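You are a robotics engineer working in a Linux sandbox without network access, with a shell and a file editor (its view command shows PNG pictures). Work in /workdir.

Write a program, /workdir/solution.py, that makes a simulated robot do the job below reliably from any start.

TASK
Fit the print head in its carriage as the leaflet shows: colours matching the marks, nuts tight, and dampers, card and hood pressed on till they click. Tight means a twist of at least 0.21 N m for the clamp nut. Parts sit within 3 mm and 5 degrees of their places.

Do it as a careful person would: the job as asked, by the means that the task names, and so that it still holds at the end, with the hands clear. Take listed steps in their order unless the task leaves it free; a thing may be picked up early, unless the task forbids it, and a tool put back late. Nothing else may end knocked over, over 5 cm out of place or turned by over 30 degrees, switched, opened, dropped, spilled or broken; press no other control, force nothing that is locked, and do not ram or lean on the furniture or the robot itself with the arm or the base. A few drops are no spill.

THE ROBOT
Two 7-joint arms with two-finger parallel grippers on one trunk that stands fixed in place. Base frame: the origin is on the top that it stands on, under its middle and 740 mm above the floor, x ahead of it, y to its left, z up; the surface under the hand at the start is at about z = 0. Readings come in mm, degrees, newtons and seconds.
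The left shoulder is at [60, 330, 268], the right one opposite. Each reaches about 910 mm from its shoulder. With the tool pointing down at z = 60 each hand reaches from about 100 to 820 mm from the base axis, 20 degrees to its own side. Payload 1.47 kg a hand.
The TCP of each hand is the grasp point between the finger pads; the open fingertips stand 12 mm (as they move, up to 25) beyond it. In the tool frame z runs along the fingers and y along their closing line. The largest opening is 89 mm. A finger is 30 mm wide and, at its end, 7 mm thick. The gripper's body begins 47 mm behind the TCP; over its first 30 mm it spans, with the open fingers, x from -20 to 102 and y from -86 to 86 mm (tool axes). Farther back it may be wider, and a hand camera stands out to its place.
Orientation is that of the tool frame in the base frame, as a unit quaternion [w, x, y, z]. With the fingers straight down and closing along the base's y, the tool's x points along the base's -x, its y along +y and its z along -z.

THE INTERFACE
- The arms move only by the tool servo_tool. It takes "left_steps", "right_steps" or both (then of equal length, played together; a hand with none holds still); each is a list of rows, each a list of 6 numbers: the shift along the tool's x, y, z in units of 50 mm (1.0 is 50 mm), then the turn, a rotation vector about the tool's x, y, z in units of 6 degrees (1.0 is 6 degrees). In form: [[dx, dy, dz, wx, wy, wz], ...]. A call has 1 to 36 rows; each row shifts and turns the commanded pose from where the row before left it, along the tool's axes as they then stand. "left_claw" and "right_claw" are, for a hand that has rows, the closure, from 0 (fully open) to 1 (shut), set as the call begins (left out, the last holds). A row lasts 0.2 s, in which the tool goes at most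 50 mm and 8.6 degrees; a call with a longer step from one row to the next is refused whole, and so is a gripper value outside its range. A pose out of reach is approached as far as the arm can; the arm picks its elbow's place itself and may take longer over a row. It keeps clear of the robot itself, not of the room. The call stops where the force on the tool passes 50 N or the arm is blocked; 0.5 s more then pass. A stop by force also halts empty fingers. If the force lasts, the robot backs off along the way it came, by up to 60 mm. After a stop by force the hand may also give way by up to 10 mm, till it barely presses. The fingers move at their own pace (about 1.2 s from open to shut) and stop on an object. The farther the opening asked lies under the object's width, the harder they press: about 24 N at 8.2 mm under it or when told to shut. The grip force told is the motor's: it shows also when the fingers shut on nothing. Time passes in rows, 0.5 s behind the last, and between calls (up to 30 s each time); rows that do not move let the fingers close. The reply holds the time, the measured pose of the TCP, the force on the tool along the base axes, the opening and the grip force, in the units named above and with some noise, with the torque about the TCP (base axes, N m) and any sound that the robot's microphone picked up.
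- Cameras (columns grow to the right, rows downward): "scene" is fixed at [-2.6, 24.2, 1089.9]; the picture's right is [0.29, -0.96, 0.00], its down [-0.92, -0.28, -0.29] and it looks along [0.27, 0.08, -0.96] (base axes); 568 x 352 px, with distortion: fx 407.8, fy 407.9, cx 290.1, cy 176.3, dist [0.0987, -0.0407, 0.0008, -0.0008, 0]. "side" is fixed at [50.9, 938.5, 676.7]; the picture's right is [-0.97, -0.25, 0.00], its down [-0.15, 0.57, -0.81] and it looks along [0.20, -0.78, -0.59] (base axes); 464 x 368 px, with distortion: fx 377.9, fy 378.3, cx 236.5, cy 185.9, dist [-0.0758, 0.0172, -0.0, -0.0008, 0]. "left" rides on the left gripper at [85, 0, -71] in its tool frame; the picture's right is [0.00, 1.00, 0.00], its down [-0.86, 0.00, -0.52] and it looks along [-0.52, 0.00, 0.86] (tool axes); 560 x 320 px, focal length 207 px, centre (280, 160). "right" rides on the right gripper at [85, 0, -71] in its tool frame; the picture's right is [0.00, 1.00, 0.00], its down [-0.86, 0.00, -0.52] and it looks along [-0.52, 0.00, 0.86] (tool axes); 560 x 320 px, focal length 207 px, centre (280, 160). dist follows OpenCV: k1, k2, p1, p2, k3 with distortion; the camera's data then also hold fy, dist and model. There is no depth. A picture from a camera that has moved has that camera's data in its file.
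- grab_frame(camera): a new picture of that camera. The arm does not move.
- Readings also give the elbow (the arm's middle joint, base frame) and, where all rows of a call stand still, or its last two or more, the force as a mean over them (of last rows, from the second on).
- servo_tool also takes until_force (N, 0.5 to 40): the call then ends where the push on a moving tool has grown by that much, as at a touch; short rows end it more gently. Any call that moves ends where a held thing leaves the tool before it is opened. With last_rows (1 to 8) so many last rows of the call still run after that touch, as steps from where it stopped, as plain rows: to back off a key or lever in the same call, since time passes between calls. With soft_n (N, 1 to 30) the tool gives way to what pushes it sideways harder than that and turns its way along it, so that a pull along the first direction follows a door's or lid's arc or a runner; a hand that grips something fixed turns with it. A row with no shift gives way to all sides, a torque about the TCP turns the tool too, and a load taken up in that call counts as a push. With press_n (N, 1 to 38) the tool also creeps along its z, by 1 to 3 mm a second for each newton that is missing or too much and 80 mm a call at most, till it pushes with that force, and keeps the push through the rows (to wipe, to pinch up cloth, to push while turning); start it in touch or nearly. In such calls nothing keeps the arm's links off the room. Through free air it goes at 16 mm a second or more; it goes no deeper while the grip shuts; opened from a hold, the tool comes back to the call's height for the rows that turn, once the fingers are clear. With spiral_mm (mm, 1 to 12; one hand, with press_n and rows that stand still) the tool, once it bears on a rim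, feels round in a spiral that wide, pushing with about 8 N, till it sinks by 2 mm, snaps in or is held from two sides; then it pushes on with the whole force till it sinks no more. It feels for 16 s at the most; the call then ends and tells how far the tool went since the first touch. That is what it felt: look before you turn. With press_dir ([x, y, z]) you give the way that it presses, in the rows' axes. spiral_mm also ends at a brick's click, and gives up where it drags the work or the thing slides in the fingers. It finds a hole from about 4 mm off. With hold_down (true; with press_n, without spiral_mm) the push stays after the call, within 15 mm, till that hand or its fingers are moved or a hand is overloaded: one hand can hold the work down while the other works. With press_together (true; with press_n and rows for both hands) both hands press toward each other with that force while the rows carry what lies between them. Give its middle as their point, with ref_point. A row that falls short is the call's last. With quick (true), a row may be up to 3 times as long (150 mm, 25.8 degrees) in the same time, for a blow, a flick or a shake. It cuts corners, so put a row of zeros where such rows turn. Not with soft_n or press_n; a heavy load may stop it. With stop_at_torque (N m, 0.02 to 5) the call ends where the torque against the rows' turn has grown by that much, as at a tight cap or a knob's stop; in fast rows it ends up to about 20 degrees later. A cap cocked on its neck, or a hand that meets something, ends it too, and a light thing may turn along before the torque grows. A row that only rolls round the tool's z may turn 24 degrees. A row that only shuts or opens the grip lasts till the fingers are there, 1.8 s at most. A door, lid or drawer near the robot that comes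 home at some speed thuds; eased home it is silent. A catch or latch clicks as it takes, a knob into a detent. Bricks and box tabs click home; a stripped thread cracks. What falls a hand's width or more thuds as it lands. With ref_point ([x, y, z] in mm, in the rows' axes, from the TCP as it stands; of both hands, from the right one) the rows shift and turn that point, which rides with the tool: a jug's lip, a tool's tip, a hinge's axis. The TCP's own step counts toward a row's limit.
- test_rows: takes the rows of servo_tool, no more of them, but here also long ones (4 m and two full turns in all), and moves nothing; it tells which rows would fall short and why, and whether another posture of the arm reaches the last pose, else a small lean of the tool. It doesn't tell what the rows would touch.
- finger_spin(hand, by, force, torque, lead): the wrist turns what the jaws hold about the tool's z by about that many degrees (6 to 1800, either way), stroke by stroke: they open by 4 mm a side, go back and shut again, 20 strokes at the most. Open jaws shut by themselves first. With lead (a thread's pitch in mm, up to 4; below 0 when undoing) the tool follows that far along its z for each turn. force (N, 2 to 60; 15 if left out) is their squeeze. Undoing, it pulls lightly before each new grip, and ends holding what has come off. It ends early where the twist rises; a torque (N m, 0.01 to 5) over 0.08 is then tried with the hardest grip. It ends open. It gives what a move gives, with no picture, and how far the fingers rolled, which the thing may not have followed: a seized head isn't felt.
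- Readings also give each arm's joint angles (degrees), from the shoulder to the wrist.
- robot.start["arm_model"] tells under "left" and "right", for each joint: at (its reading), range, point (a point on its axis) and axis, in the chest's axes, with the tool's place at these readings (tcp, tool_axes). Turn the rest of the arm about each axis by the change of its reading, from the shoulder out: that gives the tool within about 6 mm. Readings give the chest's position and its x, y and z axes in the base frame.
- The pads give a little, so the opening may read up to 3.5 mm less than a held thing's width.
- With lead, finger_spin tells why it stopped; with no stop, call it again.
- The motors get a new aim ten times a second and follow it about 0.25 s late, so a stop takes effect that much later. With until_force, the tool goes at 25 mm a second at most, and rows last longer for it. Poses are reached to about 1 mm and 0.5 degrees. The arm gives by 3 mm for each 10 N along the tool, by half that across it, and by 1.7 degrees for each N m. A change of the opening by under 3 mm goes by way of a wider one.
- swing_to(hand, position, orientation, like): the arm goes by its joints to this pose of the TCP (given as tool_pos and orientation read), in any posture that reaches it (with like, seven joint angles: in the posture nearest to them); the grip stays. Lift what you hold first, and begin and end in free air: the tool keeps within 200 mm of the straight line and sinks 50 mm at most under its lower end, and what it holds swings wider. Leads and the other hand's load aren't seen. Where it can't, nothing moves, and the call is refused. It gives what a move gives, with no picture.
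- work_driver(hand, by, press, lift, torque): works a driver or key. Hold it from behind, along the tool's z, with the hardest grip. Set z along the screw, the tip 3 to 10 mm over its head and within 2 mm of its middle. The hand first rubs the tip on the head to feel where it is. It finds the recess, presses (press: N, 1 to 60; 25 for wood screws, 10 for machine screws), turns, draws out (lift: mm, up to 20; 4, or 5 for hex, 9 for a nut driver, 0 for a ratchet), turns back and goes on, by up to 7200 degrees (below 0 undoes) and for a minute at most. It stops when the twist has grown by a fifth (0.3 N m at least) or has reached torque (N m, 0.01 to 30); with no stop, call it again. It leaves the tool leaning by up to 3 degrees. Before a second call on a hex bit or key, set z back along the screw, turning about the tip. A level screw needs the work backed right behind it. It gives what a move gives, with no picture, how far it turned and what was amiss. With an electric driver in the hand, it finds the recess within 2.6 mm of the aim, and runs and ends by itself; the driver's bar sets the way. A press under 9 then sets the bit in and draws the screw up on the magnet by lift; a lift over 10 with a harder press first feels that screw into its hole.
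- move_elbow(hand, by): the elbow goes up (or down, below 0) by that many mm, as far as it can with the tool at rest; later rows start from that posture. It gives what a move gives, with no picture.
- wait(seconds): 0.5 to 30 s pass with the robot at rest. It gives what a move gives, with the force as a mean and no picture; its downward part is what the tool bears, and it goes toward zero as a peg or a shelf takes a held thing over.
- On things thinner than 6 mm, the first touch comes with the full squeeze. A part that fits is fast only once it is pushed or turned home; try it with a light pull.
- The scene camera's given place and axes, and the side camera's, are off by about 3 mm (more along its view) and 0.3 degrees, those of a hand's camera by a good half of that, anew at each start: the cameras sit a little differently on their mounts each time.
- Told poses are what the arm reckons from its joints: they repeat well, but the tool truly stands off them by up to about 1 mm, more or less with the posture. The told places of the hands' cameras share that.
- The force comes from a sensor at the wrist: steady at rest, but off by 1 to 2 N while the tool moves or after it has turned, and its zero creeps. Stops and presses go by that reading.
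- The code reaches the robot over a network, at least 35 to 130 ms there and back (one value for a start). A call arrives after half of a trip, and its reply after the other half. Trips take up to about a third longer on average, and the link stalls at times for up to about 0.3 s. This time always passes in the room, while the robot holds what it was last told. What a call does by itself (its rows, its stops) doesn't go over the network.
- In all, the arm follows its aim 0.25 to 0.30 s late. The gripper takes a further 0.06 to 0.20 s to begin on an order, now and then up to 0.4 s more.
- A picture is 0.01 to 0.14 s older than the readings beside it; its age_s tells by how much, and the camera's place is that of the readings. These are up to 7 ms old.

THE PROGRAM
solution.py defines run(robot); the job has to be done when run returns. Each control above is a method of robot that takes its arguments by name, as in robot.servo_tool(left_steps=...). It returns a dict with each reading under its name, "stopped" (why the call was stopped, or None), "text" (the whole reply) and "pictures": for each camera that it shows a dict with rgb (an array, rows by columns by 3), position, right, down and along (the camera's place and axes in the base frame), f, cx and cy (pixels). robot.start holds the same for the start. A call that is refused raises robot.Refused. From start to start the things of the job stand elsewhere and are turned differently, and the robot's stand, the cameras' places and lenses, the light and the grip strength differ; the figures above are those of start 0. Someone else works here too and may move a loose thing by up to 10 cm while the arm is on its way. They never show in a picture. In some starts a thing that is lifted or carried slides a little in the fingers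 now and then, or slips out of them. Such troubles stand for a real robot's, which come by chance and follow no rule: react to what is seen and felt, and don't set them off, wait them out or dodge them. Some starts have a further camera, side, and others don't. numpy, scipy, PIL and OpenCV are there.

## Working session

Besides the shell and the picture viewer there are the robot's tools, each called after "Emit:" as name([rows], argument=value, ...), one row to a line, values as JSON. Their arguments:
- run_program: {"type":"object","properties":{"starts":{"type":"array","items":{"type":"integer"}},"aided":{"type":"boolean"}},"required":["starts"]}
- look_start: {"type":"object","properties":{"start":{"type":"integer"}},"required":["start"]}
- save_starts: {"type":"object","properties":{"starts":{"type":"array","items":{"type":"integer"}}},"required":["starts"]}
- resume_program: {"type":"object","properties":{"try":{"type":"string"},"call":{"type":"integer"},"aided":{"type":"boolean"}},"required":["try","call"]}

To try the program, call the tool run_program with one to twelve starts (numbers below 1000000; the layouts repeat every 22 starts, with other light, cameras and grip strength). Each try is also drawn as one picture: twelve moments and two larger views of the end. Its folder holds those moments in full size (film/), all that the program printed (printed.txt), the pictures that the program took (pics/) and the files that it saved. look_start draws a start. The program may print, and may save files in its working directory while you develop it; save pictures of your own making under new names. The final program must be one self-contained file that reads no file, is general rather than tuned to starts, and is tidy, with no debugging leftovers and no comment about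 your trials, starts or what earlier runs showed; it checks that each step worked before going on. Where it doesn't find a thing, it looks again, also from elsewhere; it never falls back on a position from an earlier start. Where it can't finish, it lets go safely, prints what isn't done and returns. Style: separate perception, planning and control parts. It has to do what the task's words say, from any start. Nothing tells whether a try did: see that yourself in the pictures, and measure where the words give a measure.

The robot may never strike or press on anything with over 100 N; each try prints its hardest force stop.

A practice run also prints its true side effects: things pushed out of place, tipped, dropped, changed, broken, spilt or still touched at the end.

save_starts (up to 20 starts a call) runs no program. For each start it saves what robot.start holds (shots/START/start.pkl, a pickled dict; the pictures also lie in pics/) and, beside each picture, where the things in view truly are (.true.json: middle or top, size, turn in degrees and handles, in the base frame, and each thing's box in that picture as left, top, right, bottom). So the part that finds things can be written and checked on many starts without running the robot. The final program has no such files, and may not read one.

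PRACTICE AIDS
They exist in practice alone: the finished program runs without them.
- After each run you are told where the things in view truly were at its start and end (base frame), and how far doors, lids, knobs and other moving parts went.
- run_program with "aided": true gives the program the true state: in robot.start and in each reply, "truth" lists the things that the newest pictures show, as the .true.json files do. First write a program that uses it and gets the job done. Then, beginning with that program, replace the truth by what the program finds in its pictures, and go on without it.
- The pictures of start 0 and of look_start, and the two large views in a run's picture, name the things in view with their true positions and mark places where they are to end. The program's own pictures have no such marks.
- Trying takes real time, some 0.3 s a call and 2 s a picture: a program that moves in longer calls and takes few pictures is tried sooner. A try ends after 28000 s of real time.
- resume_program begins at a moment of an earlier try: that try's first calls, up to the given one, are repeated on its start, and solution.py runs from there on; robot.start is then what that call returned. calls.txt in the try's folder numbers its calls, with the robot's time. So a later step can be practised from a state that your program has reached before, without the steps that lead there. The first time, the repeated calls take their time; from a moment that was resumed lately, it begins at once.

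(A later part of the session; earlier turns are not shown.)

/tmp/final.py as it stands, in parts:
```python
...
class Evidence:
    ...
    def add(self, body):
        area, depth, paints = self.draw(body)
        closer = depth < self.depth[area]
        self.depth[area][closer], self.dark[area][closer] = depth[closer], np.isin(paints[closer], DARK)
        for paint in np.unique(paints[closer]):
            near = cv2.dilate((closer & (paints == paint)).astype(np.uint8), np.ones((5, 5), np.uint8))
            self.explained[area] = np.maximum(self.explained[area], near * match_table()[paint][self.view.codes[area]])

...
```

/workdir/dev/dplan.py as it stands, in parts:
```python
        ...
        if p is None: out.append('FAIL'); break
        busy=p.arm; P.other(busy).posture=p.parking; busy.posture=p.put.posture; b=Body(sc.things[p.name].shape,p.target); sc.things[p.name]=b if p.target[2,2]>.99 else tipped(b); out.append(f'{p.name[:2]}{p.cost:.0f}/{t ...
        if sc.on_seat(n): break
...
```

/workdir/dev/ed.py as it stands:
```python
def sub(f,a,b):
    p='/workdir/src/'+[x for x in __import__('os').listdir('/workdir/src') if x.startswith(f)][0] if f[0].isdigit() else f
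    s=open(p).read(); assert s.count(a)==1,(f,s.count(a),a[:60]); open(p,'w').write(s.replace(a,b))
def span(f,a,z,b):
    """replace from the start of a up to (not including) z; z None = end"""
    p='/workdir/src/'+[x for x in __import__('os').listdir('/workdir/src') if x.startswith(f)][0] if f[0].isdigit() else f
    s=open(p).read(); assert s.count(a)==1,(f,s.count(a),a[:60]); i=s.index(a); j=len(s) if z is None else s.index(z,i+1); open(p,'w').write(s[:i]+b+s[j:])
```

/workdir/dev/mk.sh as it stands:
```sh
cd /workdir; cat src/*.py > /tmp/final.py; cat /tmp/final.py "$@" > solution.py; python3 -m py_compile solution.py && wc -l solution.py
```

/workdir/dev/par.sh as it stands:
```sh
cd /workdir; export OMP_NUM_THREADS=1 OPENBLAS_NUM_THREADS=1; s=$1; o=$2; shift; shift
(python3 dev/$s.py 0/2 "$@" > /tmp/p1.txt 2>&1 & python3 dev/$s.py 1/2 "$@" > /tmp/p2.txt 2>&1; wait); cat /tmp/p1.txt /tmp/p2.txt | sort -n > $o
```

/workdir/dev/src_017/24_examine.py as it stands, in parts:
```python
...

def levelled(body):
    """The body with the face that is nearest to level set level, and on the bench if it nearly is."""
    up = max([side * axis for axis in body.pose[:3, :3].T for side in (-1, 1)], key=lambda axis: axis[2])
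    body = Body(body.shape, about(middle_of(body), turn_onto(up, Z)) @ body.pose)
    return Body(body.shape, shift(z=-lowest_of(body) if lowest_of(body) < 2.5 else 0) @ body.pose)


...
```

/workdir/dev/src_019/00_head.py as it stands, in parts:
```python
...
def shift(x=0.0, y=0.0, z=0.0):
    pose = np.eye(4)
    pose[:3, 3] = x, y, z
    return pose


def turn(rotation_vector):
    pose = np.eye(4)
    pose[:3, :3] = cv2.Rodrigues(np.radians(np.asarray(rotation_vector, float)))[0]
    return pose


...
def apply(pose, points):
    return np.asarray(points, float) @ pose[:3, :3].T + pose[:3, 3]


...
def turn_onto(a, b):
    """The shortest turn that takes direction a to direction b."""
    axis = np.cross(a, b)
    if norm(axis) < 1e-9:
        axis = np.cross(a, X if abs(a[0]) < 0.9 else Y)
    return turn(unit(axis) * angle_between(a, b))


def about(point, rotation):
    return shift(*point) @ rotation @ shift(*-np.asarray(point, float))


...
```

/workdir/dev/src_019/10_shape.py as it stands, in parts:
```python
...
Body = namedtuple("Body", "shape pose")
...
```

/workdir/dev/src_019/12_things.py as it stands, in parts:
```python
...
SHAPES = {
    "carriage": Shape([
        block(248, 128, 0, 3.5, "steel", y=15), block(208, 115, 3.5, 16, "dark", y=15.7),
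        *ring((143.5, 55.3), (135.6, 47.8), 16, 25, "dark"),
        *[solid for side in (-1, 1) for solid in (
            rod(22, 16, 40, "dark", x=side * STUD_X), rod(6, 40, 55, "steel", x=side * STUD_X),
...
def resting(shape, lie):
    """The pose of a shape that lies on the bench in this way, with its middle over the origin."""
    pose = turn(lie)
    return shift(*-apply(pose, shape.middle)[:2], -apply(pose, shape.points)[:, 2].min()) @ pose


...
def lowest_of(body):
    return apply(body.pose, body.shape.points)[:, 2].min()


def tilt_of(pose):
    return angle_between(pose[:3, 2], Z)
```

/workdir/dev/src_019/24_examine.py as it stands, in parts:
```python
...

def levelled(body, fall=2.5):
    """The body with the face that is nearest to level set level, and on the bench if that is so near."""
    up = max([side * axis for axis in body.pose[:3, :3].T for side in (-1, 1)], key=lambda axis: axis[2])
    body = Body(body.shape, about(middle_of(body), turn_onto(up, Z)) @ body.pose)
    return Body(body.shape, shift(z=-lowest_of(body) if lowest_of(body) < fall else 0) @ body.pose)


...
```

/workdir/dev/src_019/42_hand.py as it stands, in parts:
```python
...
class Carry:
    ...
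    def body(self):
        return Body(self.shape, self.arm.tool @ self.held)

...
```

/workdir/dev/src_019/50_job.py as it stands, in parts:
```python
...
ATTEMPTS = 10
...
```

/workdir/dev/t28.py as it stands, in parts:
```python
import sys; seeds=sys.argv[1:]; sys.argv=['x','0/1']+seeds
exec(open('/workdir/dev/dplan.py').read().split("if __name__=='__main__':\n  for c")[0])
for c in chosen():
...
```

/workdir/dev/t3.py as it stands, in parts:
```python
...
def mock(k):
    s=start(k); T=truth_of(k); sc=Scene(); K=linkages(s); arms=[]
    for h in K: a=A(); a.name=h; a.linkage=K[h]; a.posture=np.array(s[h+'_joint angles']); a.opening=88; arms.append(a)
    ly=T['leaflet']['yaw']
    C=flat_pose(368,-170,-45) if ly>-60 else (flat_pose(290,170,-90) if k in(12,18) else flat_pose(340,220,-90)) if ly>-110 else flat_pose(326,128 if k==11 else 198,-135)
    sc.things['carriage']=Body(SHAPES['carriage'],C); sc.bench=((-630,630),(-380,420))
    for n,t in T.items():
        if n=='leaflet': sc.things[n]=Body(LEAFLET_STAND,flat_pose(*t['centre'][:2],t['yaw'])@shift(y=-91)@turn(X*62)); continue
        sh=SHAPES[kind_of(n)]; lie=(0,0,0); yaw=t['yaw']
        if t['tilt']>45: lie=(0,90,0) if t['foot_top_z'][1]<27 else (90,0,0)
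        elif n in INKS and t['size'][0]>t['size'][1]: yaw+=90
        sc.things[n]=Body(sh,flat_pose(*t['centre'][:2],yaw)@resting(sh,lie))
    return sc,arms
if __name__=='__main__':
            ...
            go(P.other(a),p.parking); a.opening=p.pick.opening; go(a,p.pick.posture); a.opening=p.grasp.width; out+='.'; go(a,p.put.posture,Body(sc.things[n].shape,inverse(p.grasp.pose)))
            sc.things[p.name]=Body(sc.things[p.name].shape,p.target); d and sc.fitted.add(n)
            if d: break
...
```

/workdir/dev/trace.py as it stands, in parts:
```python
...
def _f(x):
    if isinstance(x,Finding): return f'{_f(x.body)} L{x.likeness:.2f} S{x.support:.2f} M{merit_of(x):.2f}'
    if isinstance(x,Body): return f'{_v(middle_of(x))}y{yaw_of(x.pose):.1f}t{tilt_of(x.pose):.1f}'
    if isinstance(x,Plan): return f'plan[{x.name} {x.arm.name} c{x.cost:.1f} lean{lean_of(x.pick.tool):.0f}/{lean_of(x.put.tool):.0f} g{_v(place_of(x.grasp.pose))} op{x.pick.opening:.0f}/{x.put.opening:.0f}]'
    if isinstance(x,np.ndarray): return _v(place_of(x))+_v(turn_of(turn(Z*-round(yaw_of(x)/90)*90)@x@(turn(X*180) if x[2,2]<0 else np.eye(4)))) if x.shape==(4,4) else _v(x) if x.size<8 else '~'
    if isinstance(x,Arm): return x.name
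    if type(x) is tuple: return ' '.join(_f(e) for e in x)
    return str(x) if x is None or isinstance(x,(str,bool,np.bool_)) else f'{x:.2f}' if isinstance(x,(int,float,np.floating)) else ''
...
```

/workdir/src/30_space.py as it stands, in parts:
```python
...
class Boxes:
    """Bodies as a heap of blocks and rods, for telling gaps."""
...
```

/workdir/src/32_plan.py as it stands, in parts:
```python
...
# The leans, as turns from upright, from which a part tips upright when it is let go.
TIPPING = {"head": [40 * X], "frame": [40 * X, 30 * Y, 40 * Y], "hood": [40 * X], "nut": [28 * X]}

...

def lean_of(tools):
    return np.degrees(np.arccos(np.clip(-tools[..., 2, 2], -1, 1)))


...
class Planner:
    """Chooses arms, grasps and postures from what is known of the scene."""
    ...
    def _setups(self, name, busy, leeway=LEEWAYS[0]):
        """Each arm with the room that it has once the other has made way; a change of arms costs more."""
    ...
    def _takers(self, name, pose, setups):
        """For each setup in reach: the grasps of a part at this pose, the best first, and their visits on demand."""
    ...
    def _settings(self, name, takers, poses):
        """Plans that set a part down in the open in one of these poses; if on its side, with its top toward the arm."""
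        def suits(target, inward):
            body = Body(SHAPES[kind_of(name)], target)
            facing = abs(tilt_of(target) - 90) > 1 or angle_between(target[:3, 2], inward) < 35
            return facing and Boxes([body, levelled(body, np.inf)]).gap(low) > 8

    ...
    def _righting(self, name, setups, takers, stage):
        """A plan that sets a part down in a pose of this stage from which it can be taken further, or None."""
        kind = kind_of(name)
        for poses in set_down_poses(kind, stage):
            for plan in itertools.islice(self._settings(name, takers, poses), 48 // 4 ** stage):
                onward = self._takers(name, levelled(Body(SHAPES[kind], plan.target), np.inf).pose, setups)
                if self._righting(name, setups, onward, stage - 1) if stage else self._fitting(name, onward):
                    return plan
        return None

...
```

```bash
cd /workdir && export OMP_NUM_THREADS=1 OPENBLAS_NUM_THREADS=1 && python3 - <<'E'
exec(open('dev/ed.py').read())
sub('32','30 * Y, 40 * Y]','30 * Y, 48 * Y]')
sub('32','\n\ndef lean_of(tools):','''

def tipped(body):
    """Where a body comes to lie that is let go on an edge."""
    level = levelled(body, np.inf)
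    edge = min(body.shape.points, key=lambda point: apply(body.pose, point)[2])
    return Body(body.shape, shift(*apply(body.pose - level.pose, edge)[:2]) @ level.pose)


def lean_of(tools):''')
sub('32','Boxes([body, levelled(body, np.inf)])','Boxes([body, tipped(body)])')
sub('32','levelled(Body(SHAPES[kind], plan.target), np.inf).pose','tipped(Body(SHAPES[kind], plan.target)).pose')
sub('32','    edge = min(body.shape.points, key=lambda point: apply(body.pose, point)[2])\n','    edge = body.shape.points[np.argmin(apply(body.pose, body.shape.points)[:, 2])]\n')
sub('dev/dplan.py','b=levelled(Body(sc.things[p.name].shape,p.target)); sc.things[p.name]=b if p.target[2,2]>.99 else Body(b.shape,shift(z=-lowest_of(b))@b.pose)','b=Body(sc.things[p.name].shape,p.target); sc.things[p.name]=b if p.target[2,2]>.99 else tipped(b)')
E
time sh dev/par.sh dplan /tmp/o.txt $(cat /tmp/SU) 145; cat /tmp/o.txt | grep -v "\] fr[12][0-9]/[34]0 fr"
```

```text
145 k11 frame [10, -45, 25] up[-0.0, 0.7, 0.7] fr31/40 fr5/0 14s
417 k3 frame [1, 3, 51] up[0.1, 0.1, -1.0] fr31/30 fr4/0 2s
433 k5 frame [-19, 3, 53] up[-0.0, 0.0, -1.0] fr34/30 fr3/0 3s
449 k18 frame [5, 33, 38] up[-0.0, 0.7, -0.7] fr35/40 fr6/0 9s
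457 k6 frame [-67, 2, 47] up[0.4, 0.1, -0.9] fr34/40 fr4/0 4s
473 k7 frame [-191, -40, 11] up[0.1, 0.0, -1.0] fr31/48 fr14/0 2s
505 k17 frame [-1, 0, 56] up[0.0, -0.0, -1.0] fr31/30 fr4/0 2s
521 k3 frame [-39, -84, 12] up[-0.0, -0.1, -1.0] fr25/48 fr15/0 2s
537 k5 frame [-64, 70, 19] up[0.1, -0.3, 0.9] fr5/0 0s
545 k7 frame [-1, 2, 50] up[-0.0, 0.0, -1.0] fr17/48 fr14/0 4s
561 k4 frame [-45, 3, 49] up[0.0, -0.0, -1.0] fr17/48 fr22/0 5s
577 k9 frame [-36, -51, 17] up[-0.0, -0.6, -0.8] fr31/40 fr4/0 8s
593 k21 frame [-41, 4, 48] up[0.0, 0.1, -1.0] fr15/48 fr14/0 6s
617 k14 frame [-5, -14, 51] up[0.1, -0.4, -0.9] fr30/30 fr4/0 2s
641 k16 frame [-3, -4, 50] up[-0.0, -0.0, -1.0] fr17/48 fr18/0 fr4/0 7s
657 k5 frame [1, 0, 46] up[-0.0, -0.0, -1.0] fr16/48 fr15/0 12s
673 k19 frame [-44, 5, 49] up[0.0, 0.1, -1.0] fr16/48 fr13/0 5s
689 k6 frame [-179, 15, 11] up[0.1, 0.0, -1.0] fr30/48 fr14/0 2s
713 k10 frame [-49, 5, 48] up[0.1, 0.1, -1.0] fr17/48 fr16/0 4s
real	1m55.258s
user	3m34.535s
sys	0m0.203s
```

```bash
cd /workdir && export OMP_NUM_THREADS=1 OPENBLAS_NUM_THREADS=1 && python3 - <<'E'
exec(open('dev/ed.py').read())
span('32','def tipped(body):','\n\ndef lean_of','''def released(body):
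    """Where a body comes to lie when it is let go: from a lean, it tips upright over its lowest edge."""
    shape, pose = body
    if tilt_of(pose) < 60:
        points = apply(pose, shape.points)
        pose = about(points[np.argmin(points[:, 2])], turn_onto(pose[:3, 2], Z)) @ pose
    return Body(shape, shift(z=-lowest_of(Body(shape, pose))) @ pose)
''')
sub('32','Boxes([body, tipped(body)])','Boxes([body, released(body)])')
sub('32','tipped(Body(SHAPES[kind], plan.target)).pose','released(Body(SHAPES[kind], plan.target)).pose')
sub('dev/dplan.py','tipped(b)','released(b)')
sub('24','def levelled(body, fall=2.5):','def levelled(body):')
sub('24','lowest_of(body) < fall else','lowest_of(body) < 2.5 else')
E
grep -n "levelled(" src/*.py | cut -c1-120; (time sh dev/par.sh dplan /tmp/o.txt) 2>&1 | grep real; grep -c . /tmp/o.txt; grep "FAIL\|Error" /tmp/o.txt; awk '{t=$NF; sub("s","",t); if (t+0>30) print}' /tmp/o.txt
```

```text
src/24_examine.py:11:def levelled(body):
src/24_examine.py:65:    level = levelled(best.body)
Still running in the background as job /tmp/bash_jobs.1000/f58866a49cb7 (pid 10197).
```

```bash
wc -l /tmp/p1.txt /tmp/p2.txt; cat /tmp/p1.txt /tmp/p2.txt | awk '{t=$NF; sub("s","",t); if (t+0>30 || /FAIL/) print}'
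```

```text
  190 /tmp/p1.txt
  220 /tmp/p2.txt
  410 total
```

```bash
cd /workdir && export OMP_NUM_THREADS=1 OPENBLAS_NUM_THREADS=1; cat /tmp/bash_jobs.1000/f58866a49cb7/stdout; (timeout 560 python3 dev/t3.py 0 2 4 6 8 10 12 14 16 18 20 > /tmp/a.txt 2>&1 & timeout 560 python3 dev/t3.py 1 3 5 7 9 11 13 15 17 19 21 > /tmp/b.txt 2>&1; wait); cat /tmp/a.txt /tmp/b.txt | sort -n | cut -c1-220
```

```text
src/24_examine.py:11:def levelled(body):
src/24_examine.py:65:    level = levelled(best.body)
real	22m16.070s
440
                                                              ^^^^
                                                              ^^^^
                                                   ~~~~~~~~~~~~~~~^^^^^^^^^^^
                                                   ~~~~~~~~~~~~~~~^^^^^^^^^^^
                     ~~~~~~~~~~~^^^^^^^^
                     ~~~~~~~~~~~^^^^^^^^
                     ~~~~~~~~~~~~~~^^^^^^^^^^^^^^^^^^^^^^^^^
                     ~~~~~~~~~~~~~~^^^^^^^^^^^^^^^^^^^^^^^^^
                 ~~~~~~~~~~^^^^^^^^^^^^^^^^^^^^^^^^^^^^^^^^
                 ~~~~~~~~~~^^^^^^^^^^^^^^^^^^^^^^^^^^^^^^^^
                ~~~~~~~~~~~~~~~~^^^^^^^^^^^^^^^^^^^^^^^^^^^^^^^^^^^^^^^^^^^^^^^^^^^^^^^
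                ~~~~~~~~~~~~~~~~^^^^^^^^^^^^^^^^^^^^^^^^^^^^^^^^^^^^^^^^^^^^^^^^^^^^^^^
    for place in scene.grid(scene.footing, radius + 20, 30).reshape(-1, 3):
    for place in scene.grid(scene.footing, radius + 20, 30).reshape(-1, 3):
    for plan in itertools.islice(self._settings(name, takers, poses), 48 // 4 ** stage):
    for plan in itertools.islice(self._settings(name, takers, poses), 48 // 4 ** stage):
    low, clearings = self._low_things(name), {arm: self._clearings(name, arm) for arm in self.arms}
    low, clearings = self._low_things(name), {arm: self._clearings(name, arm) for arm in self.arms}
    plans = [direct, self._righting(each, setups, takers, 0)]
    plans = [direct, self._righting(each, setups, takers, 0)]
    t=time.time(); p=P.next_move(n,busy); t=time.time()-t; d=p and p.name==n and sc.misfit(n,p.target)[0]<1
    t=time.time(); p=P.next_move(n,busy); t=time.time()-t; d=p and p.name==n and sc.misfit(n,p.target)[0]<1
    xs, ys = (np.add(limits, (margin, -margin)) for limits in area)
    xs, ys = (np.add(limits, (margin, -margin)) for limits in area)
  File "/workdir/dev/t3.py", line 28, in <module>
  File "/workdir/dev/t3.py", line 28, in <module>
  File "/workdir/src/26_scene.py", line 66, in grid
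  File "/workdir/src/26_scene.py", line 66, in grid
  File "/workdir/src/32_plan.py", line 255, in _clearings
  File "/workdir/src/32_plan.py", line 255, in _clearings
  File "/workdir/src/32_plan.py", line 274, in _settings
  File "/workdir/src/32_plan.py", line 274, in _settings
  File "/workdir/src/32_plan.py", line 292, in _righting
  File "/workdir/src/32_plan.py", line 292, in _righting
  File "/workdir/src/32_plan.py", line 309, in next_move
  File "/workdir/src/32_plan.py", line 309, in next_move
Traceback (most recent call last):
Traceback (most recent call last):
TypeError: 'NoneType' object is not iterable
TypeError: 'NoneType' object is not iterable
```

```bash
cd /workdir && export OMP_NUM_THREADS=1 OPENBLAS_NUM_THREADS=1; sed -i 's/^    return sc,arms$/    sc.note_footing([a.linkage.foot for a in arms]); return sc,arms/; s/sc.things\[p.name\]=Body(sc.things\[p.name\].shape,p.target); d and/b=Body(sc.things[p.name].shape,p.target); sc.things[p.name]=b if d else released(b); d and/' dev/t3.py; (timeout 560 python3 dev/t3.py 0 2 4 6 8 10 12 14 16 18 20 > /tmp/a.txt 2>&1 & timeout 560 python3 dev/t3.py 1 3 5 7 9 11 13 15 17 19 21 > /tmp/b.txt 2>&1; wait); cat /tmp/a.txt /tmp/b.txt | sort -n | cut -c1-220
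```

```text
   X 12 nut 1 right [-40. -52.   0. 143.   0.  89. -24.] [219.  40.  40.  40.  40.  40.] [  0. -35.   0. 132.   0.  83. -24.] [219.  40.   4.  40.  40.  40.] [55. 51.] [219.  40.   4.  40.  40.  40.]
   X 2 hood left [100. -52.   0. 143.   0.  89.  12.] [219.  40.  40.  21.  40.  40.] [ 20. -35.   0. 132.   0.  83.  12.] [219.  40.  -8.  40.  40.  40.] [55. 19.] [219.  40. -17.  21.  40.  40.]
0 heL13:. ye>L9/30/30(11s):.2 30
1 heR9:. ma>R11/30/60:.2 yeR5(3s):. 28
2 heL8(3s):22. nuR8:. ma>R2/0/0(4s):. ma>R17/45/45f:.2 wh>R9/30/60(5s):.2 hoR2:X2. 34
3 frR13:2. nuL8:. 14
4 he>L9/15/15(6s):.2 heL3:33.2 cyR8(4s):3. 28
5 he>R13/30/30(7s):2.3 28
6 nuR9:22. maL10:22.2 yeR9:2. 26
7 heL14:. ye>R7/0/0(4s):.2 ye>R20/45/45f:3.3 29
8 cy>R9/30/30(19s):. ma>L6/0/0(4s):2.2 ma>L16/30/60f:.2 wh>L8/30/30(13s):. 59
9 frL8:2. 18
10 heL15:. 17
11 cyR5(3s):. maR5(3s):. wh>R10/30/30(22s):2. caR6:332.2 51
12 heR8:3. frL8:2. nuL6:X. maL8:22. 22
13 heR12:3. nu>L11/30/30(10s):. cy>L3/0/0(4s):.2 cy>L18/45/45f:.2 maR9:. ye>R4/0/0(6s):. ye>L15/30/60(3s):22.3 whL8(4s):. 54
14 nu>R13/15/15(9s):. ye>R6/30/30(11s):. 41
15 nu>L11/30/30(12s):. yeR6(5s):. wh>R7/0/0(11s):32.2 ca>R11/45/45(20s):234. 76
16 20
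17 blR10:2. 21
18 nuL9:. cyR8:2.2 caL9:3. 22
19 nu>L11/30/30(9s):.2 nuR10:3. maR7(6s):. 36
20 heL10:32.2 cyR5(3s):. 23
21 blL5(3s):. cyR7(3s):. 25
```

```bash
cd /workdir && cat > dev/flip.py <<'E'

# ---- practice only: lays the frame upside down on the bench first, to exercise turning it over ----
_nm=Planner.next_move; _FLIPPED=[]
def _next(s,name,busy):
    global released
    if name=='frame' and not _FLIPPED:
        _FLIPPED.append(1); _DONE.add('frame'); keep=released; F=shift(z=12.7)@turn(X*180)
        released=lambda b: keep(Body(b.shape,b.pose@F))
        try: p=next(s._settings(name,s._takers(name,s.scene.things[name].pose,s._setups(name,busy)),[resting(SHAPES[name],Y*a) for a in (132,-132)]),None)
        finally: released=keep
        print('FLIP',_f(p))
        if p: s.scene.troublesome.add(name); return p
    return _nm(s,name,busy)
Planner.next_move=_next
SALT=2; ATTEMPTS=14
E
sh dev/mk.sh dev/trace.py dev/slip.py dev/flip.py
```

```text
2425 solution.py
```

Emit:
run_program(starts=[0,2,4,7,10,11,16,21], aided=true)

```text
start 0: the program ran to its end; ended at 1529 s after 747 calls; force stops 0; side effects: none; picture: runs/020_start0/film.png
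truly, at the start (base frame, mm): print head middle [212.0, 418.0, 17.0], turned 77.0 degrees; clamp frame middle [463.0, 281.0, 7.0], turned -81.0 degrees; clamp nut middle [197.0, 96.0, 10.0], turned -7.0 degrees; clamp nut middle [454.0, -87.0, 10.0], turned 122.0 degrees; black damper middle [252.0, 146.0, 20.0], turned -139.0 degrees; cyan damper middle [498.0, -191.0, 20.0], turned -12.0 degrees; magenta damper middle [444.0, 65.0, 20.0], turned -96.0 degrees; yellow damper middle [147.0, 260.0, 20.0], turned -108.0 degrees; white damper middle [434.0, -251.0, 20.0], turned 48.0 degrees; driver card middle [470.0, -19.0, 23.0], turned 8.0 degrees; damper hood middle [389.0, 517.0, 19.0], turned 92.0 degrees; print head leaflet middle [642.0, 110.0, 133.0], turned -93.0 degrees; peg board middle [365.0, -55.0, 8.0], turned -90.0 degrees
truly, at the end (base frame, mm): print head middle [341.0, 220.0, 33.0], turned -90.0 degrees; clamp frame middle [341.0, 220.0, 47.0], turned -90.0 degrees; clamp nut middle [340.0, 135.0, 58.0], turned -155.0 degrees; clamp nut middle [340.0, 305.0, 58.0], turned 166.0 degrees; black damper middle [341.0, 264.0, 60.0], turned -90.0 degrees; cyan damper middle [341.0, 242.0, 60.0], turned 90.0 degrees; magenta damper middle [341.0, 220.0, 60.0], turned -90.0 degrees; yellow damper middle [341.0, 198.0, 60.0], turned -90.0 degrees; white damper middle [341.0, 176.0, 60.0], turned -90.0 degrees; driver card middle [398.0, 220.0, 39.0], turned 91.0 degrees; damper hood middle [341.0, 220.0, 67.0], turned 90.0 degrees; peg board middle [365.0, -55.0, 8.0], turned -90.0 degrees
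FLIP None
DROP nut 1
Trying again: let fall.
DROP nut 2
Trying again: let fall.
DROP black
Trying again: let fall.
DROP white
Trying again: let fall.
DROP hood
Trying again: let fall.
All parts are fitted.
heard thud|snap|snap|snap|snap|snap|snap|snap
mishaps 5 real 1842 cpu 162

start 2: the program ran to its end; ended at 1475 s after 690 calls; force stops 0; side effects: none; picture: runs/020_start2/film.png
truly, at the start (base frame, mm): print head middle [132.0, -135.0, 17.0], turned 57.0 degrees; clamp frame middle [181.0, 143.0, 7.0], turned -112.0 degrees; clamp nut middle [763.0, -354.0, 10.0], turned 156.0 degrees; clamp nut middle [323.0, -286.0, 10.0], turned -114.0 degrees; black damper middle [515.0, -286.0, 20.0], turned 136.0 degrees; cyan damper middle [471.0, -111.0, 20.0], turned 38.0 degrees; magenta damper middle [540.0, -310.0, 7.0], turned 46.0 degrees; yellow damper middle [563.0, -295.0, 20.0], turned 46.0 degrees; white damper middle [576.0, -387.0, 15.0], turned 117.0 degrees; driver card middle [549.0, -171.0, 23.0], turned 38.0 degrees; damper hood middle [350.0, 93.0, 19.0], turned -143.0 degrees; print head leaflet middle [658.0, -22.0, 133.0], turned -44.0 degrees; peg board middle [530.0, -429.0, 8.0], turned -63.0 degrees
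truly, at the end (base frame, mm): print head middle [368.0, -170.0, 33.0], turned -45.0 degrees; clamp frame middle [369.0, -169.0, 47.0], turned 135.0 degrees; clamp nut middle [428.0, -230.0, 58.0], turned -143.0 degrees; clamp nut middle [308.0, -109.0, 58.0], turned 68.0 degrees; black damper middle [337.0, -138.0, 60.0], turned 135.0 degrees; cyan damper middle [353.0, -154.0, 60.0], turned 135.0 degrees; magenta damper middle [368.0, -170.0, 60.0], turned -45.0 degrees; yellow damper middle [384.0, -185.0, 60.0], turned 135.0 degrees; white damper middle [399.0, -201.0, 60.0], turned -45.0 degrees; driver card middle [409.0, -128.0, 39.0], turned -45.0 degrees; damper hood middle [369.0, -169.0, 67.0], turned 135.0 degrees
DROP head
Trying again: let fall.
FLIP None
DROP nut 1
Trying again: let fall.
DROP white
Trying again: let fall.
All parts are fitted.
heard snap|snap|snap|snap|snap|snap|snap
mishaps 3 real 1814 cpu 177

start 4: the program ran to its end; ended at 2339 s after 1424 calls; force stops 0; side effects: ph cyan on the floor; picture: runs/020_start4/film.png
truly, at the start (base frame, mm): print head middle [193.0, 406.0, 17.0], turned 148.0 degrees; clamp frame middle [338.0, 469.0, 7.0], turned -108.0 degrees; clamp nut middle [277.0, -181.0, 10.0], turned -139.0 degrees; clamp nut middle [439.0, 0.0, 10.0], turned -19.0 degrees; black damper middle [382.0, 80.0, 20.0], turned 71.0 degrees; cyan damper middle [179.0, 175.0, 20.0], turned -84.0 degrees; magenta damper middle [194.0, 35.0, 20.0], turned 75.0 degrees; yellow damper middle [469.0, 202.0, 20.0], turned 124.0 degrees; white damper middle [469.0, 63.0, 20.0], turned 169.0 degrees; driver card middle [480.0, -78.0, 23.0], turned -115.0 degrees; damper hood middle [542.0, 428.0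, 19.0], turned -169.0 degrees; print head leaflet middle [629.0, 53.0, 133.0], turned -91.0 degrees; peg board middle [365.0, -55.0, 8.0], turned -90.0 degrees
truly, at the end (base frame, mm): print head middle [340.0, 219.0, 33.0], turned -90.0 degrees; clamp frame middle [341.0, 219.0, 47.0], turned -90.0 degrees; clamp nut middle [340.0, 135.0, 58.0], turned 180.0 degrees; clamp nut middle [340.0, 305.0, 58.0], turned -12.0 degrees; black damper middle [340.0, 263.0, 60.0], turned -90.0 degrees; cyan damper middle [-380.0, 559.0, -720.0], turned -157.0 degrees; magenta damper middle [194.0, 35.0, 20.0], turned 75.0 degrees; yellow damper middle [469.0, 202.0, 20.0], turned 124.0 degrees; white damper middle [469.0, 63.0, 20.0], turned 169.0 degrees; driver card middle [480.0, -78.0, 23.0], turned -115.0 degrees; damper hood middle [542.0, 428.0, 19.0], turned -169.0 degrees; peg board middle [365.0, -55.0, 8.0], turned -90.0 degrees
DROP head
Trying again: let fall.
FLIP None
DROP black
Trying again: let fall.
Trying again: the cyan is not to be found.
Trying again: the cyan is not to be found.
Trying again: the cyan is not to be found.
Trying again: the cyan is not to be found.
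Trying again: the cyan is not to be found.
Trying again: the cyan is not to be found.
Trying again: the cyan is not to be found.
Trying again: the cyan is not to be found.
Trying again: the cyan is not to be found.
Trying again: the cyan is not to be found.
Trying again: the cyan is not to be found.
Trying again: the cyan is not to be found.
Trying again: the cyan is not to be found.
Trying again: the cyan is not to be found.
Stopped: the cyan could not be fitted. Not done: cyan, magenta, yellow, white, card, hood.
heard thud, thud|snap
mishaps 16 real 2481 cpu 258

start 7: the program ran to its end; ended at 689 s after 375 calls; force stops 0; side effects: none; picture: runs/020_start7/film.png
truly, at the start (base frame, mm): print head middle [220.0, 384.0, 17.0], turned 53.0 degrees; clamp frame middle [255.0, 622.0, 7.0], turned 112.0 degrees; clamp nut middle [213.0, 247.0, 10.0], turned 111.0 degrees; clamp nut middle [233.0, 193.0, 10.0], turned 25.0 degrees; black damper middle [230.0, 61.0, 20.0], turned 167.0 degrees; cyan damper middle [453.0, 379.0, 20.0], turned 116.0 degrees; magenta damper middle [511.0, -211.0, 20.0], turned 97.0 degrees; yellow damper middle [453.0, 95.0, 7.0], turned 161.0 degrees; white damper middle [485.0, 75.0, 20.0], turned -103.0 degrees; driver card middle [181.0, 100.0, 23.0], turned -128.0 degrees; damper hood middle [468.0, 481.0, 19.0], turned -60.0 degrees; peg board middle [365.0, -55.0, 8.0], turned -90.0 degrees; print head leaflet middle [638.0, 96.0, 133.0], turned -86.0 degrees
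truly, at the end (base frame, mm): print head middle [340.0, 220.0, 33.0], turned -90.0 degrees; clamp frame middle [341.0, 220.0, 47.0], turned 90.0 degrees; clamp nut middle [143.0, 325.0, 13.0], turned -4.0 degrees; clamp nut middle [179.0, 182.0, 10.0], turned -73.0 degrees; black damper middle [230.0, 61.0, 20.0], turned 167.0 degrees; cyan damper middle [453.0, 379.0, 20.0], turned 116.0 degrees; magenta damper middle [511.0, -211.0, 20.0], turned 97.0 degrees; yellow damper middle [453.0, 95.0, 7.0], turned 161.0 degrees; white damper middle [485.0, 75.0, 20.0], turned -103.0 degrees; driver card middle [181.0, 100.0, 23.0], turned -128.0 degrees; damper hood middle [468.0, 481.0, 19.0], turned -60.0 degrees; peg board middle [365.0, -55.0, 8.0], turned -90.0 degrees
DROP head
Trying again: let fall.
FLIP None
DROP nut 1
Trying again: let fall.
Trying again: there is no way to take the nut 1.
Trying again: there is no way to take the nut 1.
Trying again: there is no way to take the nut 1.
Trying again: there is no way to take the nut 1.
Trying again: there is no way to take the nut 1.
Trying again: there is no way to take the nut 1.
Trying again: there is no way to take the nut 1.
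Trying again: there is no way to take the nut 1.
Trying again: there is no way to take the nut 1.
Trying again: there is no way to take the nut 1.
Trying again: there is no way to take the nut 1.
Trying again: there is no way to take the nut 1.
Trying again: there is no way to take the nut 1.
Stopped: the nut 1 could not be fitted. Not done: nut 1, nut 2, black, cyan, magenta, yellow, white, card, hood.
heard 
mishaps 15 real 808 cpu 170

start 10: the program ran to its end; ended at 1465 s after 703 calls; force stops 0; side effects: none; picture: runs/020_start10/film.png
truly, at the start (base frame, mm): print head middle [195.0, 382.0, 17.0], turned -154.0 degrees; clamp frame middle [352.0, 478.0, 7.0], turned -84.0 degrees; clamp nut middle [504.0, -84.0, 10.0], turned 121.0 degrees; clamp nut middle [184.0, 218.0, 10.0], turned -91.0 degrees; black damper middle [152.0, 89.0, 20.0], turned -50.0 degrees; cyan damper middle [136.0, 164.0, 20.0], turned 143.0 degrees; magenta damper middle [162.0, -128.0, 20.0], turned 32.0 degrees; yellow damper middle [463.0, 94.0, 20.0], turned -18.0 degrees; white damper middle [483.0, 249.0, 20.0], turned 100.0 degrees; driver card middle [476.0, -163.0, 23.0], turned -47.0 degrees; damper hood middle [517.0, 518.0, 19.0], turned -140.0 degrees; peg board middle [365.0, -55.0, 8.0], turned -90.0 degrees; print head leaflet middle [658.0, 101.0, 133.0], turned -92.0 degrees
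truly, at the end (base frame, mm): print head middle [340.0, 220.0, 33.0], turned -90.0 degrees; clamp frame middle [340.0, 220.0, 47.0], turned -90.0 degrees; clamp nut middle [340.0, 135.0, 58.0], turned -104.0 degrees; clamp nut middle [340.0, 305.0, 58.0], turned -108.0 degrees; black damper middle [340.0, 264.0, 60.0], turned -90.0 degrees; cyan damper middle [340.0, 242.0, 60.0], turned 89.0 degrees; magenta damper middle [340.0, 220.0, 60.0], turned 91.0 degrees; yellow damper middle [340.0, 198.0, 60.0], turned 90.0 degrees; white damper middle [340.0, 176.0, 60.0], turned 89.0 degrees; driver card middle [398.0, 220.0, 39.0], turned -90.0 degrees; damper hood middle [340.0, 220.0, 67.0], turned 90.0 degrees; peg board middle [365.0, -55.0, 8.0], turned -90.0 degrees
DROP head
Trying again: let fall.
FLIP None
DROP nut 2
Trying again: let fall.
DROP yellow
Trying again: let fall.
DROP hood
Trying again: let fall.
All parts are fitted.
heard snap|snap|snap|snap|snap|snap|snap
mishaps 4 real 1762 cpu 174

start 11: the program ran to its end; ended at 1837 s after 844 calls; force stops 0; side effects: none; picture: runs/020_start11/film.png
truly, at the start (base frame, mm): print head middle [365.0, 289.0, 17.0], turned -12.0 degrees; clamp frame middle [173.0, 217.0, 7.0], turned 93.0 degrees; clamp nut middle [405.0, 17.0, 10.0], turned 127.0 degrees; clamp nut middle [379.0, -33.0, 10.0], turned -135.0 degrees; black damper middle [217.0, -117.0, 20.0], turned 40.0 degrees; cyan damper middle [169.0, 25.0, 20.0], turned -126.0 degrees; magenta damper middle [351.0, -82.0, 20.0], turned 154.0 degrees; yellow damper middle [95.0, 123.0, 20.0], turned -23.0 degrees; white damper middle [108.0, -2.0, 20.0], turned -142.0 degrees; driver card middle [-53.0, -118.0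, 23.0], turned 116.0 degrees; damper hood middle [556.0, 198.0, 19.0], turned 61.0 degrees; print head leaflet middle [502.0, -133.0, 133.0], turned -139.0 degrees
truly, at the end (base frame, mm): print head middle [325.0, 127.0, 33.0], turned -135.0 degrees; clamp frame middle [325.0, 128.0, 47.0], turned 45.0 degrees; clamp nut middle [385.0, 187.0, 58.0], turned 120.0 degrees; clamp nut middle [265.0, 67.0, 58.0], turned -84.0 degrees; black damper middle [356.0, 158.0, 60.0], turned 45.0 degrees; cyan damper middle [341.0, 142.0, 60.0], turned -135.0 degrees; magenta damper middle [325.0, 127.0, 60.0], turned -135.0 degrees; yellow damper middle [310.0, 111.0, 60.0], turned -135.0 degrees; white damper middle [294.0, 96.0, 60.0], turned -135.0 degrees; driver card middle [366.0, 86.0, 39.0], turned -135.0 degrees; damper hood middle [325.0, 128.0, 67.0], turned -135.0 degrees; print head leaflet middle [502.0, -133.0, 133.0], turned -139.0 degrees; peg board middle [148.0, -85.0, 8.0], turned -135.0 degrees
DROP head
Trying again: let fall.
FLIP None
DROP nut 2
Trying again: let fall.
Trying again: the nut 2 has left the fingers.
DROP yellow
Trying again: let fall.
DROP white
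Trying again: let fall.
DROP hood
Trying again: let fall.
All parts are fitted.
heard snap|snap|snap|snap|snap|snap|snap
mishaps 6 real 2193 cpu 311

start 16: the program ran to its end; ended at 1712 s after 1174 calls; force stops 0; side effects: ph nut1 on the floor; picture: runs/020_start16/film.png
truly, at the start (base frame, mm): print head middle [233.0, 499.0, 17.0], turned 10.0 degrees; clamp frame middle [392.0, 467.0, 7.0], turned -120.0 degrees; clamp nut middle [236.0, -6.0, 10.0], turned -4.0 degrees; clamp nut middle [148.0, 140.0, 10.0], turned 166.0 degrees; black damper middle [315.0, 89.0, 24.0], turned -162.0 degrees; cyan damper middle [166.0, 90.0, 20.0], turned 95.0 degrees; magenta damper middle [459.0, 50.0, 20.0], turned 97.0 degrees; yellow damper middle [275.0, 200.0, 23.0], turned 80.0 degrees; white damper middle [467.0, 140.0, 20.0], turned 69.0 degrees; driver card middle [460.0, -85.0, 23.0], turned -179.0 degrees; damper hood middle [599.0, 421.0, 19.0], turned 94.0 degrees; print head leaflet middle [622.0, 86.0, 133.0], turned -94.0 degrees; peg board middle [365.0, -55.0, 8.0], turned -90.0 degrees
truly, at the end (base frame, mm): print head middle [340.0, 219.0, 33.0], turned -90.0 degrees; clamp frame middle [341.0, 220.0, 47.0], turned -90.0 degrees; clamp nut middle [236.0, -6.0, 10.0], turned -4.0 degrees; black damper middle [315.0, 89.0, 24.0], turned -162.0 degrees; cyan damper middle [166.0, 90.0, 20.0], turned 95.0 degrees; magenta damper middle [459.0, 50.0, 20.0], turned 97.0 degrees; yellow damper middle [195.0, 151.0, 7.0], turned -145.0 degrees; white damper middle [467.0, 140.0, 20.0], turned 69.0 degrees; driver card middle [460.0, -85.0, 23.0], turned -179.0 degrees; damper hood middle [599.0, 421.0, 19.0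], turned 94.0 degrees; peg board middle [365.0, -55.0, 8.0], turned -90.0 degrees
DROP head
Trying again: let fall.
Trying again: the head has left the fingers.
FLIP None
DROP nut 1
Trying again: let fall.
Trying again: the nut 1 is not to be found.
Trying again: the nut 1 is not to be found.
Trying again: the nut 1 is not to be found.
Trying again: the nut 1 is not to be found.
Trying again: the nut 1 is not to be found.
Trying again: the nut 1 is not to be found.
Trying again: the nut 1 is not to be found.
Trying again: the nut 1 is not to be found.
Trying again: the nut 1 is not to be found.
Trying again: the nut 1 is not to be found.
Trying again: the nut 1 is not to be found.
Trying again: the nut 1 is not to be found.
Trying again: the nut 1 is not to be found.
Stopped: the nut 1 could not be fitted. Not done: nut 1, nut 2, black, cyan, magenta, yellow, white, card, hood.
heard thud, thud
mishaps 16 real 2065 cpu 430

start 21: the program ran to its end; ended at 1880 s after 902 calls; force stops 0; side effects: none; picture: runs/020_start21/film.png
truly, at the start (base frame, mm): print head middle [180.0, -84.0, 17.0], turned 107.0 degrees; clamp frame middle [138.0, 136.0, 7.0], turned 1.0 degrees; clamp nut middle [553.0, -164.0, 10.0], turned -125.0 degrees; clamp nut middle [434.0, -425.0, 10.0], turned 108.0 degrees; black damper middle [273.0, -333.0, 20.0], turned -7.0 degrees; cyan damper middle [631.0, -283.0, 20.0], turned 168.0 degrees; magenta damper middle [650.0, -320.0, 20.0], turned 143.0 degrees; yellow damper middle [486.0, -114.0, 20.0], turned -130.0 degrees; white damper middle [610.0, -482.0, 20.0], turned 8.0 degrees; driver card middle [511.0, -371.0, 23.0], turned 132.0 degrees; damper hood middle [247.0, -254.0, 19.0], turned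 33.0 degrees; print head leaflet middle [649.0, -61.0, 133.0], turned -42.0 degrees; peg board middle [580.0, -346.0, 8.0], turned -45.0 degrees
truly, at the end (base frame, mm): print head middle [368.0, -169.0, 33.0], turned -45.0 degrees; clamp frame middle [367.0, -169.0, 47.0], turned -46.0 degrees; clamp nut middle [428.0, -230.0, 58.0], turned -11.0 degrees; clamp nut middle [308.0, -109.0, 58.0], turned 157.0 degrees; black damper middle [337.0, -138.0, 60.0], turned -45.0 degrees; cyan damper middle [352.0, -154.0, 60.0], turned -45.0 degrees; magenta damper middle [368.0, -169.0, 60.0], turned 135.0 degrees; yellow damper middle [383.0, -185.0, 60.0], turned -45.0 degrees; white damper middle [399.0, -200.0, 60.0], turned 135.0 degrees; driver card middle [408.0, -129.0, 40.0], turned 135.0 degrees; damper hood middle [367.0, -169.0, 67.0], turned 135.0 degrees
DROP head
Trying again: let fall.
FLIP None
DROP nut 1
Trying again: let fall.
DROP nut 2
Trying again: let fall.
Trying again: a swing was stopped: stopped (right hand): the held thing left the tool; the commanded pose is now the measured one.
DROP card
Trying again: let fall.
DROP hood
Trying again: let fall.
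Trying again: the hood is not where it was.
Trying again: the hood is not where it was.
All parts are fitted.
heard thud|snap|snap|snap|snap|snap|snap|snap
mishaps 8 real 2174 cpu 259
```

```bash
cd /workdir && grep -n "thud" -B12 -A3 runs/020_start4/trace.txt | cut -c1-200 | head -40; grep -n "TRUE\|next_move" runs/020_start4/trace.txt | cut -c1-200 | head
```

```text
87-  #71 servo l {'left_claw': 0.33} t124 p(197.0,-94.9,116.9) F(2.5,0.1,0.1) op60.0 
88-  #72 swing l  t127 p(178.7,-94.2,96.7) F(0.3,-0.6,-0.1) op60.0 q(74,6,1,133,-0,40,-16)
89-  #74 pic left
90-  = follow head (178.1,-94.2,16.5)y89.8t0.0 
91-  #76 servo l {'until_force': 5.0} t132 p(178.3,-94.4,36.5) F(0.1,-0.1,0.1) op60.0 
92-  #77 servo l {'left_claw': 1.0} t134 p(178.3,-94.5,36.6) F(0.1,0.3,0.5) op44.0 
93-  #79 pic left
94- #80 servo l {'until_force': 15.0} t138 p(178.4,-94.6,94.3) F(-0.1,0.0,-1.8) op44.0  H=41.7 held(0.2,0.1,36.6)(-0.0,-0.1,-0.1)
95- #81 swing l  t142 p(339.6,219.9,108.8) F(-0.1,-0.1,-1.6) op44.0 q(23,-22,-2,160,-1,42,112)
96- = bring  None 
97- #82 servo l {'until_force': 5.0} t145 p(303.0,150.2,119.0) F(-0.5,0.4,-1.8) op44.0 
98- #83 servo l {'left_claw': 0.35} t147 p(303.1,150.3,118.9) F(-0.7,0.5,-0.2) op58.5 
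99: #84 servo l {'left_claw': 1.0} t148 p(303.1,150.3,118.8) F(-0.6,0.6,-0.2) op0.0  heard: thud, thud
100- #85 servo l {'until_force': 15.0} t151 p(302.9,150.8,158.7) F(0.1,0.1,0.0) op0.0 
101- !! advance Mishap let fall
102-> advance head
54: = next_move head plan[head left c9.3 lean15/15 g(-38.7,0.0,32.8) op60/56] [7s]
85: = next_move head plan[head left c2.9 lean0/0 g(0.0,0.0,36.6) op60/56] 
130:  TRUE head (129.4,151.6,16.5)y-114.3t0.0 (130,152,17)y-114t0
132: = next_move head plan[head right c2.2 lean0/0 g(0.0,0.0,36.6) op60/56] 
172: = next_move frame plan[frame left c4.6 lean0/0 g(0.0,0.0,22.8) op72/68] 
213: = next_move nut 1 plan[nut 1 left c4.7 lean0/0 g(0.0,0.0,30.0) op44/40] 
256: = next_move nut 2 plan[nut 2 left c3.9 lean0/0 g(0.0,0.0,30.0) op44/40] 
298: = next_move black plan[black left c3.4 lean0/0 g(0.0,-5.0,48.0) op30/26] 
346:  TRUE black (170.8,221.9,14.8)y-124.3t90.0 (171,222,15)y56t90
348: = next_move black plan[black left c9.3 lean30/60 g(0.0,-16.4,27.5) op30/26] [6s]
```

```bash
cd /workdir && for s in 11 16 21; do echo == $s; grep -n "TRUE\|next_move\|!!\|thud" runs/020_start$s/trace.txt | grep -v "not to be found" | cut -c1-190 | grep -v "c[0-9]\.[0-9] lean0/0" ; done
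```

```text
== 11
71: !! advance Mishap let fall
98:  TRUE head (248.7,270.0,22.0)y-116.3t90.0 (249,270,22)y-116t90
99: = next_move head plan[head right c12.0 lean15/52 g(-3.6,-32.6,15.0) op46/42] [30s]
141:  TRUE head (-236.1,7.9,16.5)y-93.6t0.0 (-236,8,17)y-94t0
142: = next_move head plan[head right c10.3 lean0/0 g(50.0,0.0,33.6) op60/56] [3s]
284: !! advance Mishap let fall
309:  TRUE nut 2 (237.0,20.3,12.8)y-166.0t42.2 (237,21,13)y-154t46 (385,187,58)y120t0
310: = next_move nut 2 plan[nut 2 right c11.9 lean3/45 g(0.0,12.1,31.1) op36/40] [4s]
320: !! bring Mishap the nut 2 has left the fingers
346:  TRUE nut 2 (238.6,23.3,9.7)y-90.9t0.0 (385,187,58)y120t0 (239,23,10)y-69t0
523: !! advance Mishap let fall
552:  TRUE yellow (181.9,214.7,14.8)y47.4t90.0 (181,215,15)y47t90
553: = next_move yellow plan[yellow right c15.1 lean45/45 g(0.0,28.5,39.4) op30/26] [8s]
587:  TRUE yellow (138.2,135.1,19.9)y-44.9t0.0 (138,135,20)y-45t0
627: = next_move white plan[white right c9.9 lean30/30 g(13.7,0.0,31.7) op46/42] [17s]
671: !! advance Mishap let fall
696:  TRUE white (260.3,-56.0,7.0)y-149.0t90.0 (260,-56,7)y-104t90
732:  TRUE white (477.5,305.6,7.0)y149.5t90.0 (478,305,7)y0t90
733: = next_move white plan[white right c15.6 lean30/60 g(23.1,0.0,31.4) op46/42] [7s]
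772:  TRUE white (137.8,134.7,19.9)y-135.0t0.0 (138,135,20)y-135t0
873: !! advance Mishap let fall
897:  TRUE hood (429.2,56.3,18.9)y48.6t180.0 (429,56,19)y49t180
898: = next_move hood plan[hood left c10.5 lean30/60 g(32.7,0.0,-9.7) op65/61] [23s]
931:  TRUE hood (328.2,393.6,60.7)y11.8t90.0 (329,393,61)y180t90
932: = next_move hood plan[hood left c15.8 lean60/56 g(-32.3,-36.0,19.0) op54/50] [14s]
969:  TRUE hood (338.3,398.7,18.9)y-51.1t0.0 (338,399,19)y-51t0
== 16
67: !! advance Mishap let fall
93:  TRUE head (262.6,248.7,16.5)y-87.6t0.0 (263,248,17)y-88t0
112:  !! line_up Mishap the head has left the fingers
139:  TRUE head (338.6,216.1,37.0)y-91.1t4.1 (339,216,37)y-91t4
140: = next_move head plan[head left c3.1 lean4/0 g(0.0,0.0,36.6) op60/56] 
235: #196 servo r {'until_force': 15.0} t334 p(335.0,278.9,183.4) F(0.0,-0.1,-0.1) op0.0  heard: thud, thud
236: !! advance Mishap let fall
443:  TRUE nut 1 None (236,-6,10)y-4t0
544:  TRUE nut 1 None (236,-6,10)y-4t0
== 21
71: !! advance Mishap let fall
98:  TRUE head (306.5,-229.5,16.5)y-60.1t180.0 (306,-230,17)y-60t180
99: = next_move head plan[head right c11.7 lean60/30 g(57.7,0.0,-5.2) op60/56] [8s]
133:  TRUE head (389.9,-574.8,66.0)y-61.8t90.0 (390,-574,66)y-45t90
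134: = next_move head plan[head right c14.1 lean30/60 g(57.7,0.0,29.2) op60/56] [3s]
170:  TRUE head (389.5,-573.1,16.5)y-90.0t0.0 (389,-572,17)y-90t0
263: !! advance Mishap let fall
287:  TRUE nut 1 (366.7,-174.5,59.0)y157.0t161.0 (367,-175,58)y-157t161 (553,-164,10)y-125t0
288: = next_move nut 1 plan[nut 1 right c13.1 lean26/45 g(0.0,12.1,-7.1) op36/40] [6s]
320:  TRUE nut 1 (487.2,-488.2,13.2)y-136.9t90.0 (486,-486,14)y-136t90 (553,-164,10)y-125t0
321: = next_move nut 1 plan[nut 1 right c15.6 lean30/60 g(0.0,17.2,27.7) op44/40] 
357:  TRUE nut 1 (487.0,-487.7,9.7)y53.0t0.0 (487,-486,10)y135t0 (553,-164,10)y-125t0
415: #354 servo r {'right_claw': 0.53} t793 p(475.3,-221.8,146.3) F(-0.2,-0.1,-0.2) op42.0  heard: thud
418: !! advance Mishap let fall
443:  TRUE nut 2 (631.8,-387.1,21.5)y134.9t180.0 (631,-386,20)y103t180 (308,-109,58)y157t0
444: = next_move nut 2 plan[nut 2 right c16.9 lean30/60 g(-12.5,0.0,-9.7) op44/40] [3s]
455: !! travel a swing was stopped: stopped (right hand): the held thing left the tool; the commanded pose is now the measured one
482:  TRUE nut 2 (606.8,-464.7,13.2)y159.5t90.0 (607,-462,14)y-22t90 (308,-109,58)y157t0
483: = next_move nut 2 plan[nut 2 right c10.8 lean0/62 g(0.0,20.0,22.0) op44/40] [2s]
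520:  TRUE nut 2 (486.9,-497.4,9.7)y-153.7t0.0 (486,-496,10)y-27t0 (308,-109,58)y157t0
773: !! advance Mishap let fall
797:  TRUE card (411.3,-155.3,40.4)y-44.0t32.8 (410,-155,40)y136t33
798: = next_move card plan[card right c7.1 lean4/30 g(0.0,17.4,33.2) op66/62] [16s]
830:  TRUE card (483.3,-465.6,22.8)y45.7t0.0 (483,-465,23)y45t0
890: !! advance Mishap let fall
914:  TRUE hood (310.2,-290.5,18.9)y164.2t180.0 (310,-291,19)y-16t180
915: = next_move hood plan[hood right c11.9 lean30/60 g(-32.7,0.0,-9.7) op65/61] [11s]
948:  TRUE hood (467.5,-489.0,60.7)y-20.6t90.0 (467,-488,61)y137t90
949: = next_move hood plan[hood right c15.2 lean90/0 g(-32.0,0.0,32.8) op65/61] 
961:  !! take Mishap the hood is not where it was
977:  TRUE hood (467.6,-488.8,60.8)y-14.4t90.0 (467,-488,61)y137t90
978: = next_move hood plan[hood right c12.1 lean30/60 g(-53.7,0.0,38.4) op65/61] [4s]
987:  !! take Mishap the hood is not where it was
1001:  TRUE hood (467.6,-489.2,60.7)y-25.1t90.0 (467,-488,61)y137t90
1002: = next_move hood plan[hood right c12.3 lean45/45 g(-45.7,0.0,44.9) op65/61] [4s]
1035:  TRUE hood (466.9,-488.2,18.9)y0.1t0.0 (467,-487,19)y0t0
```

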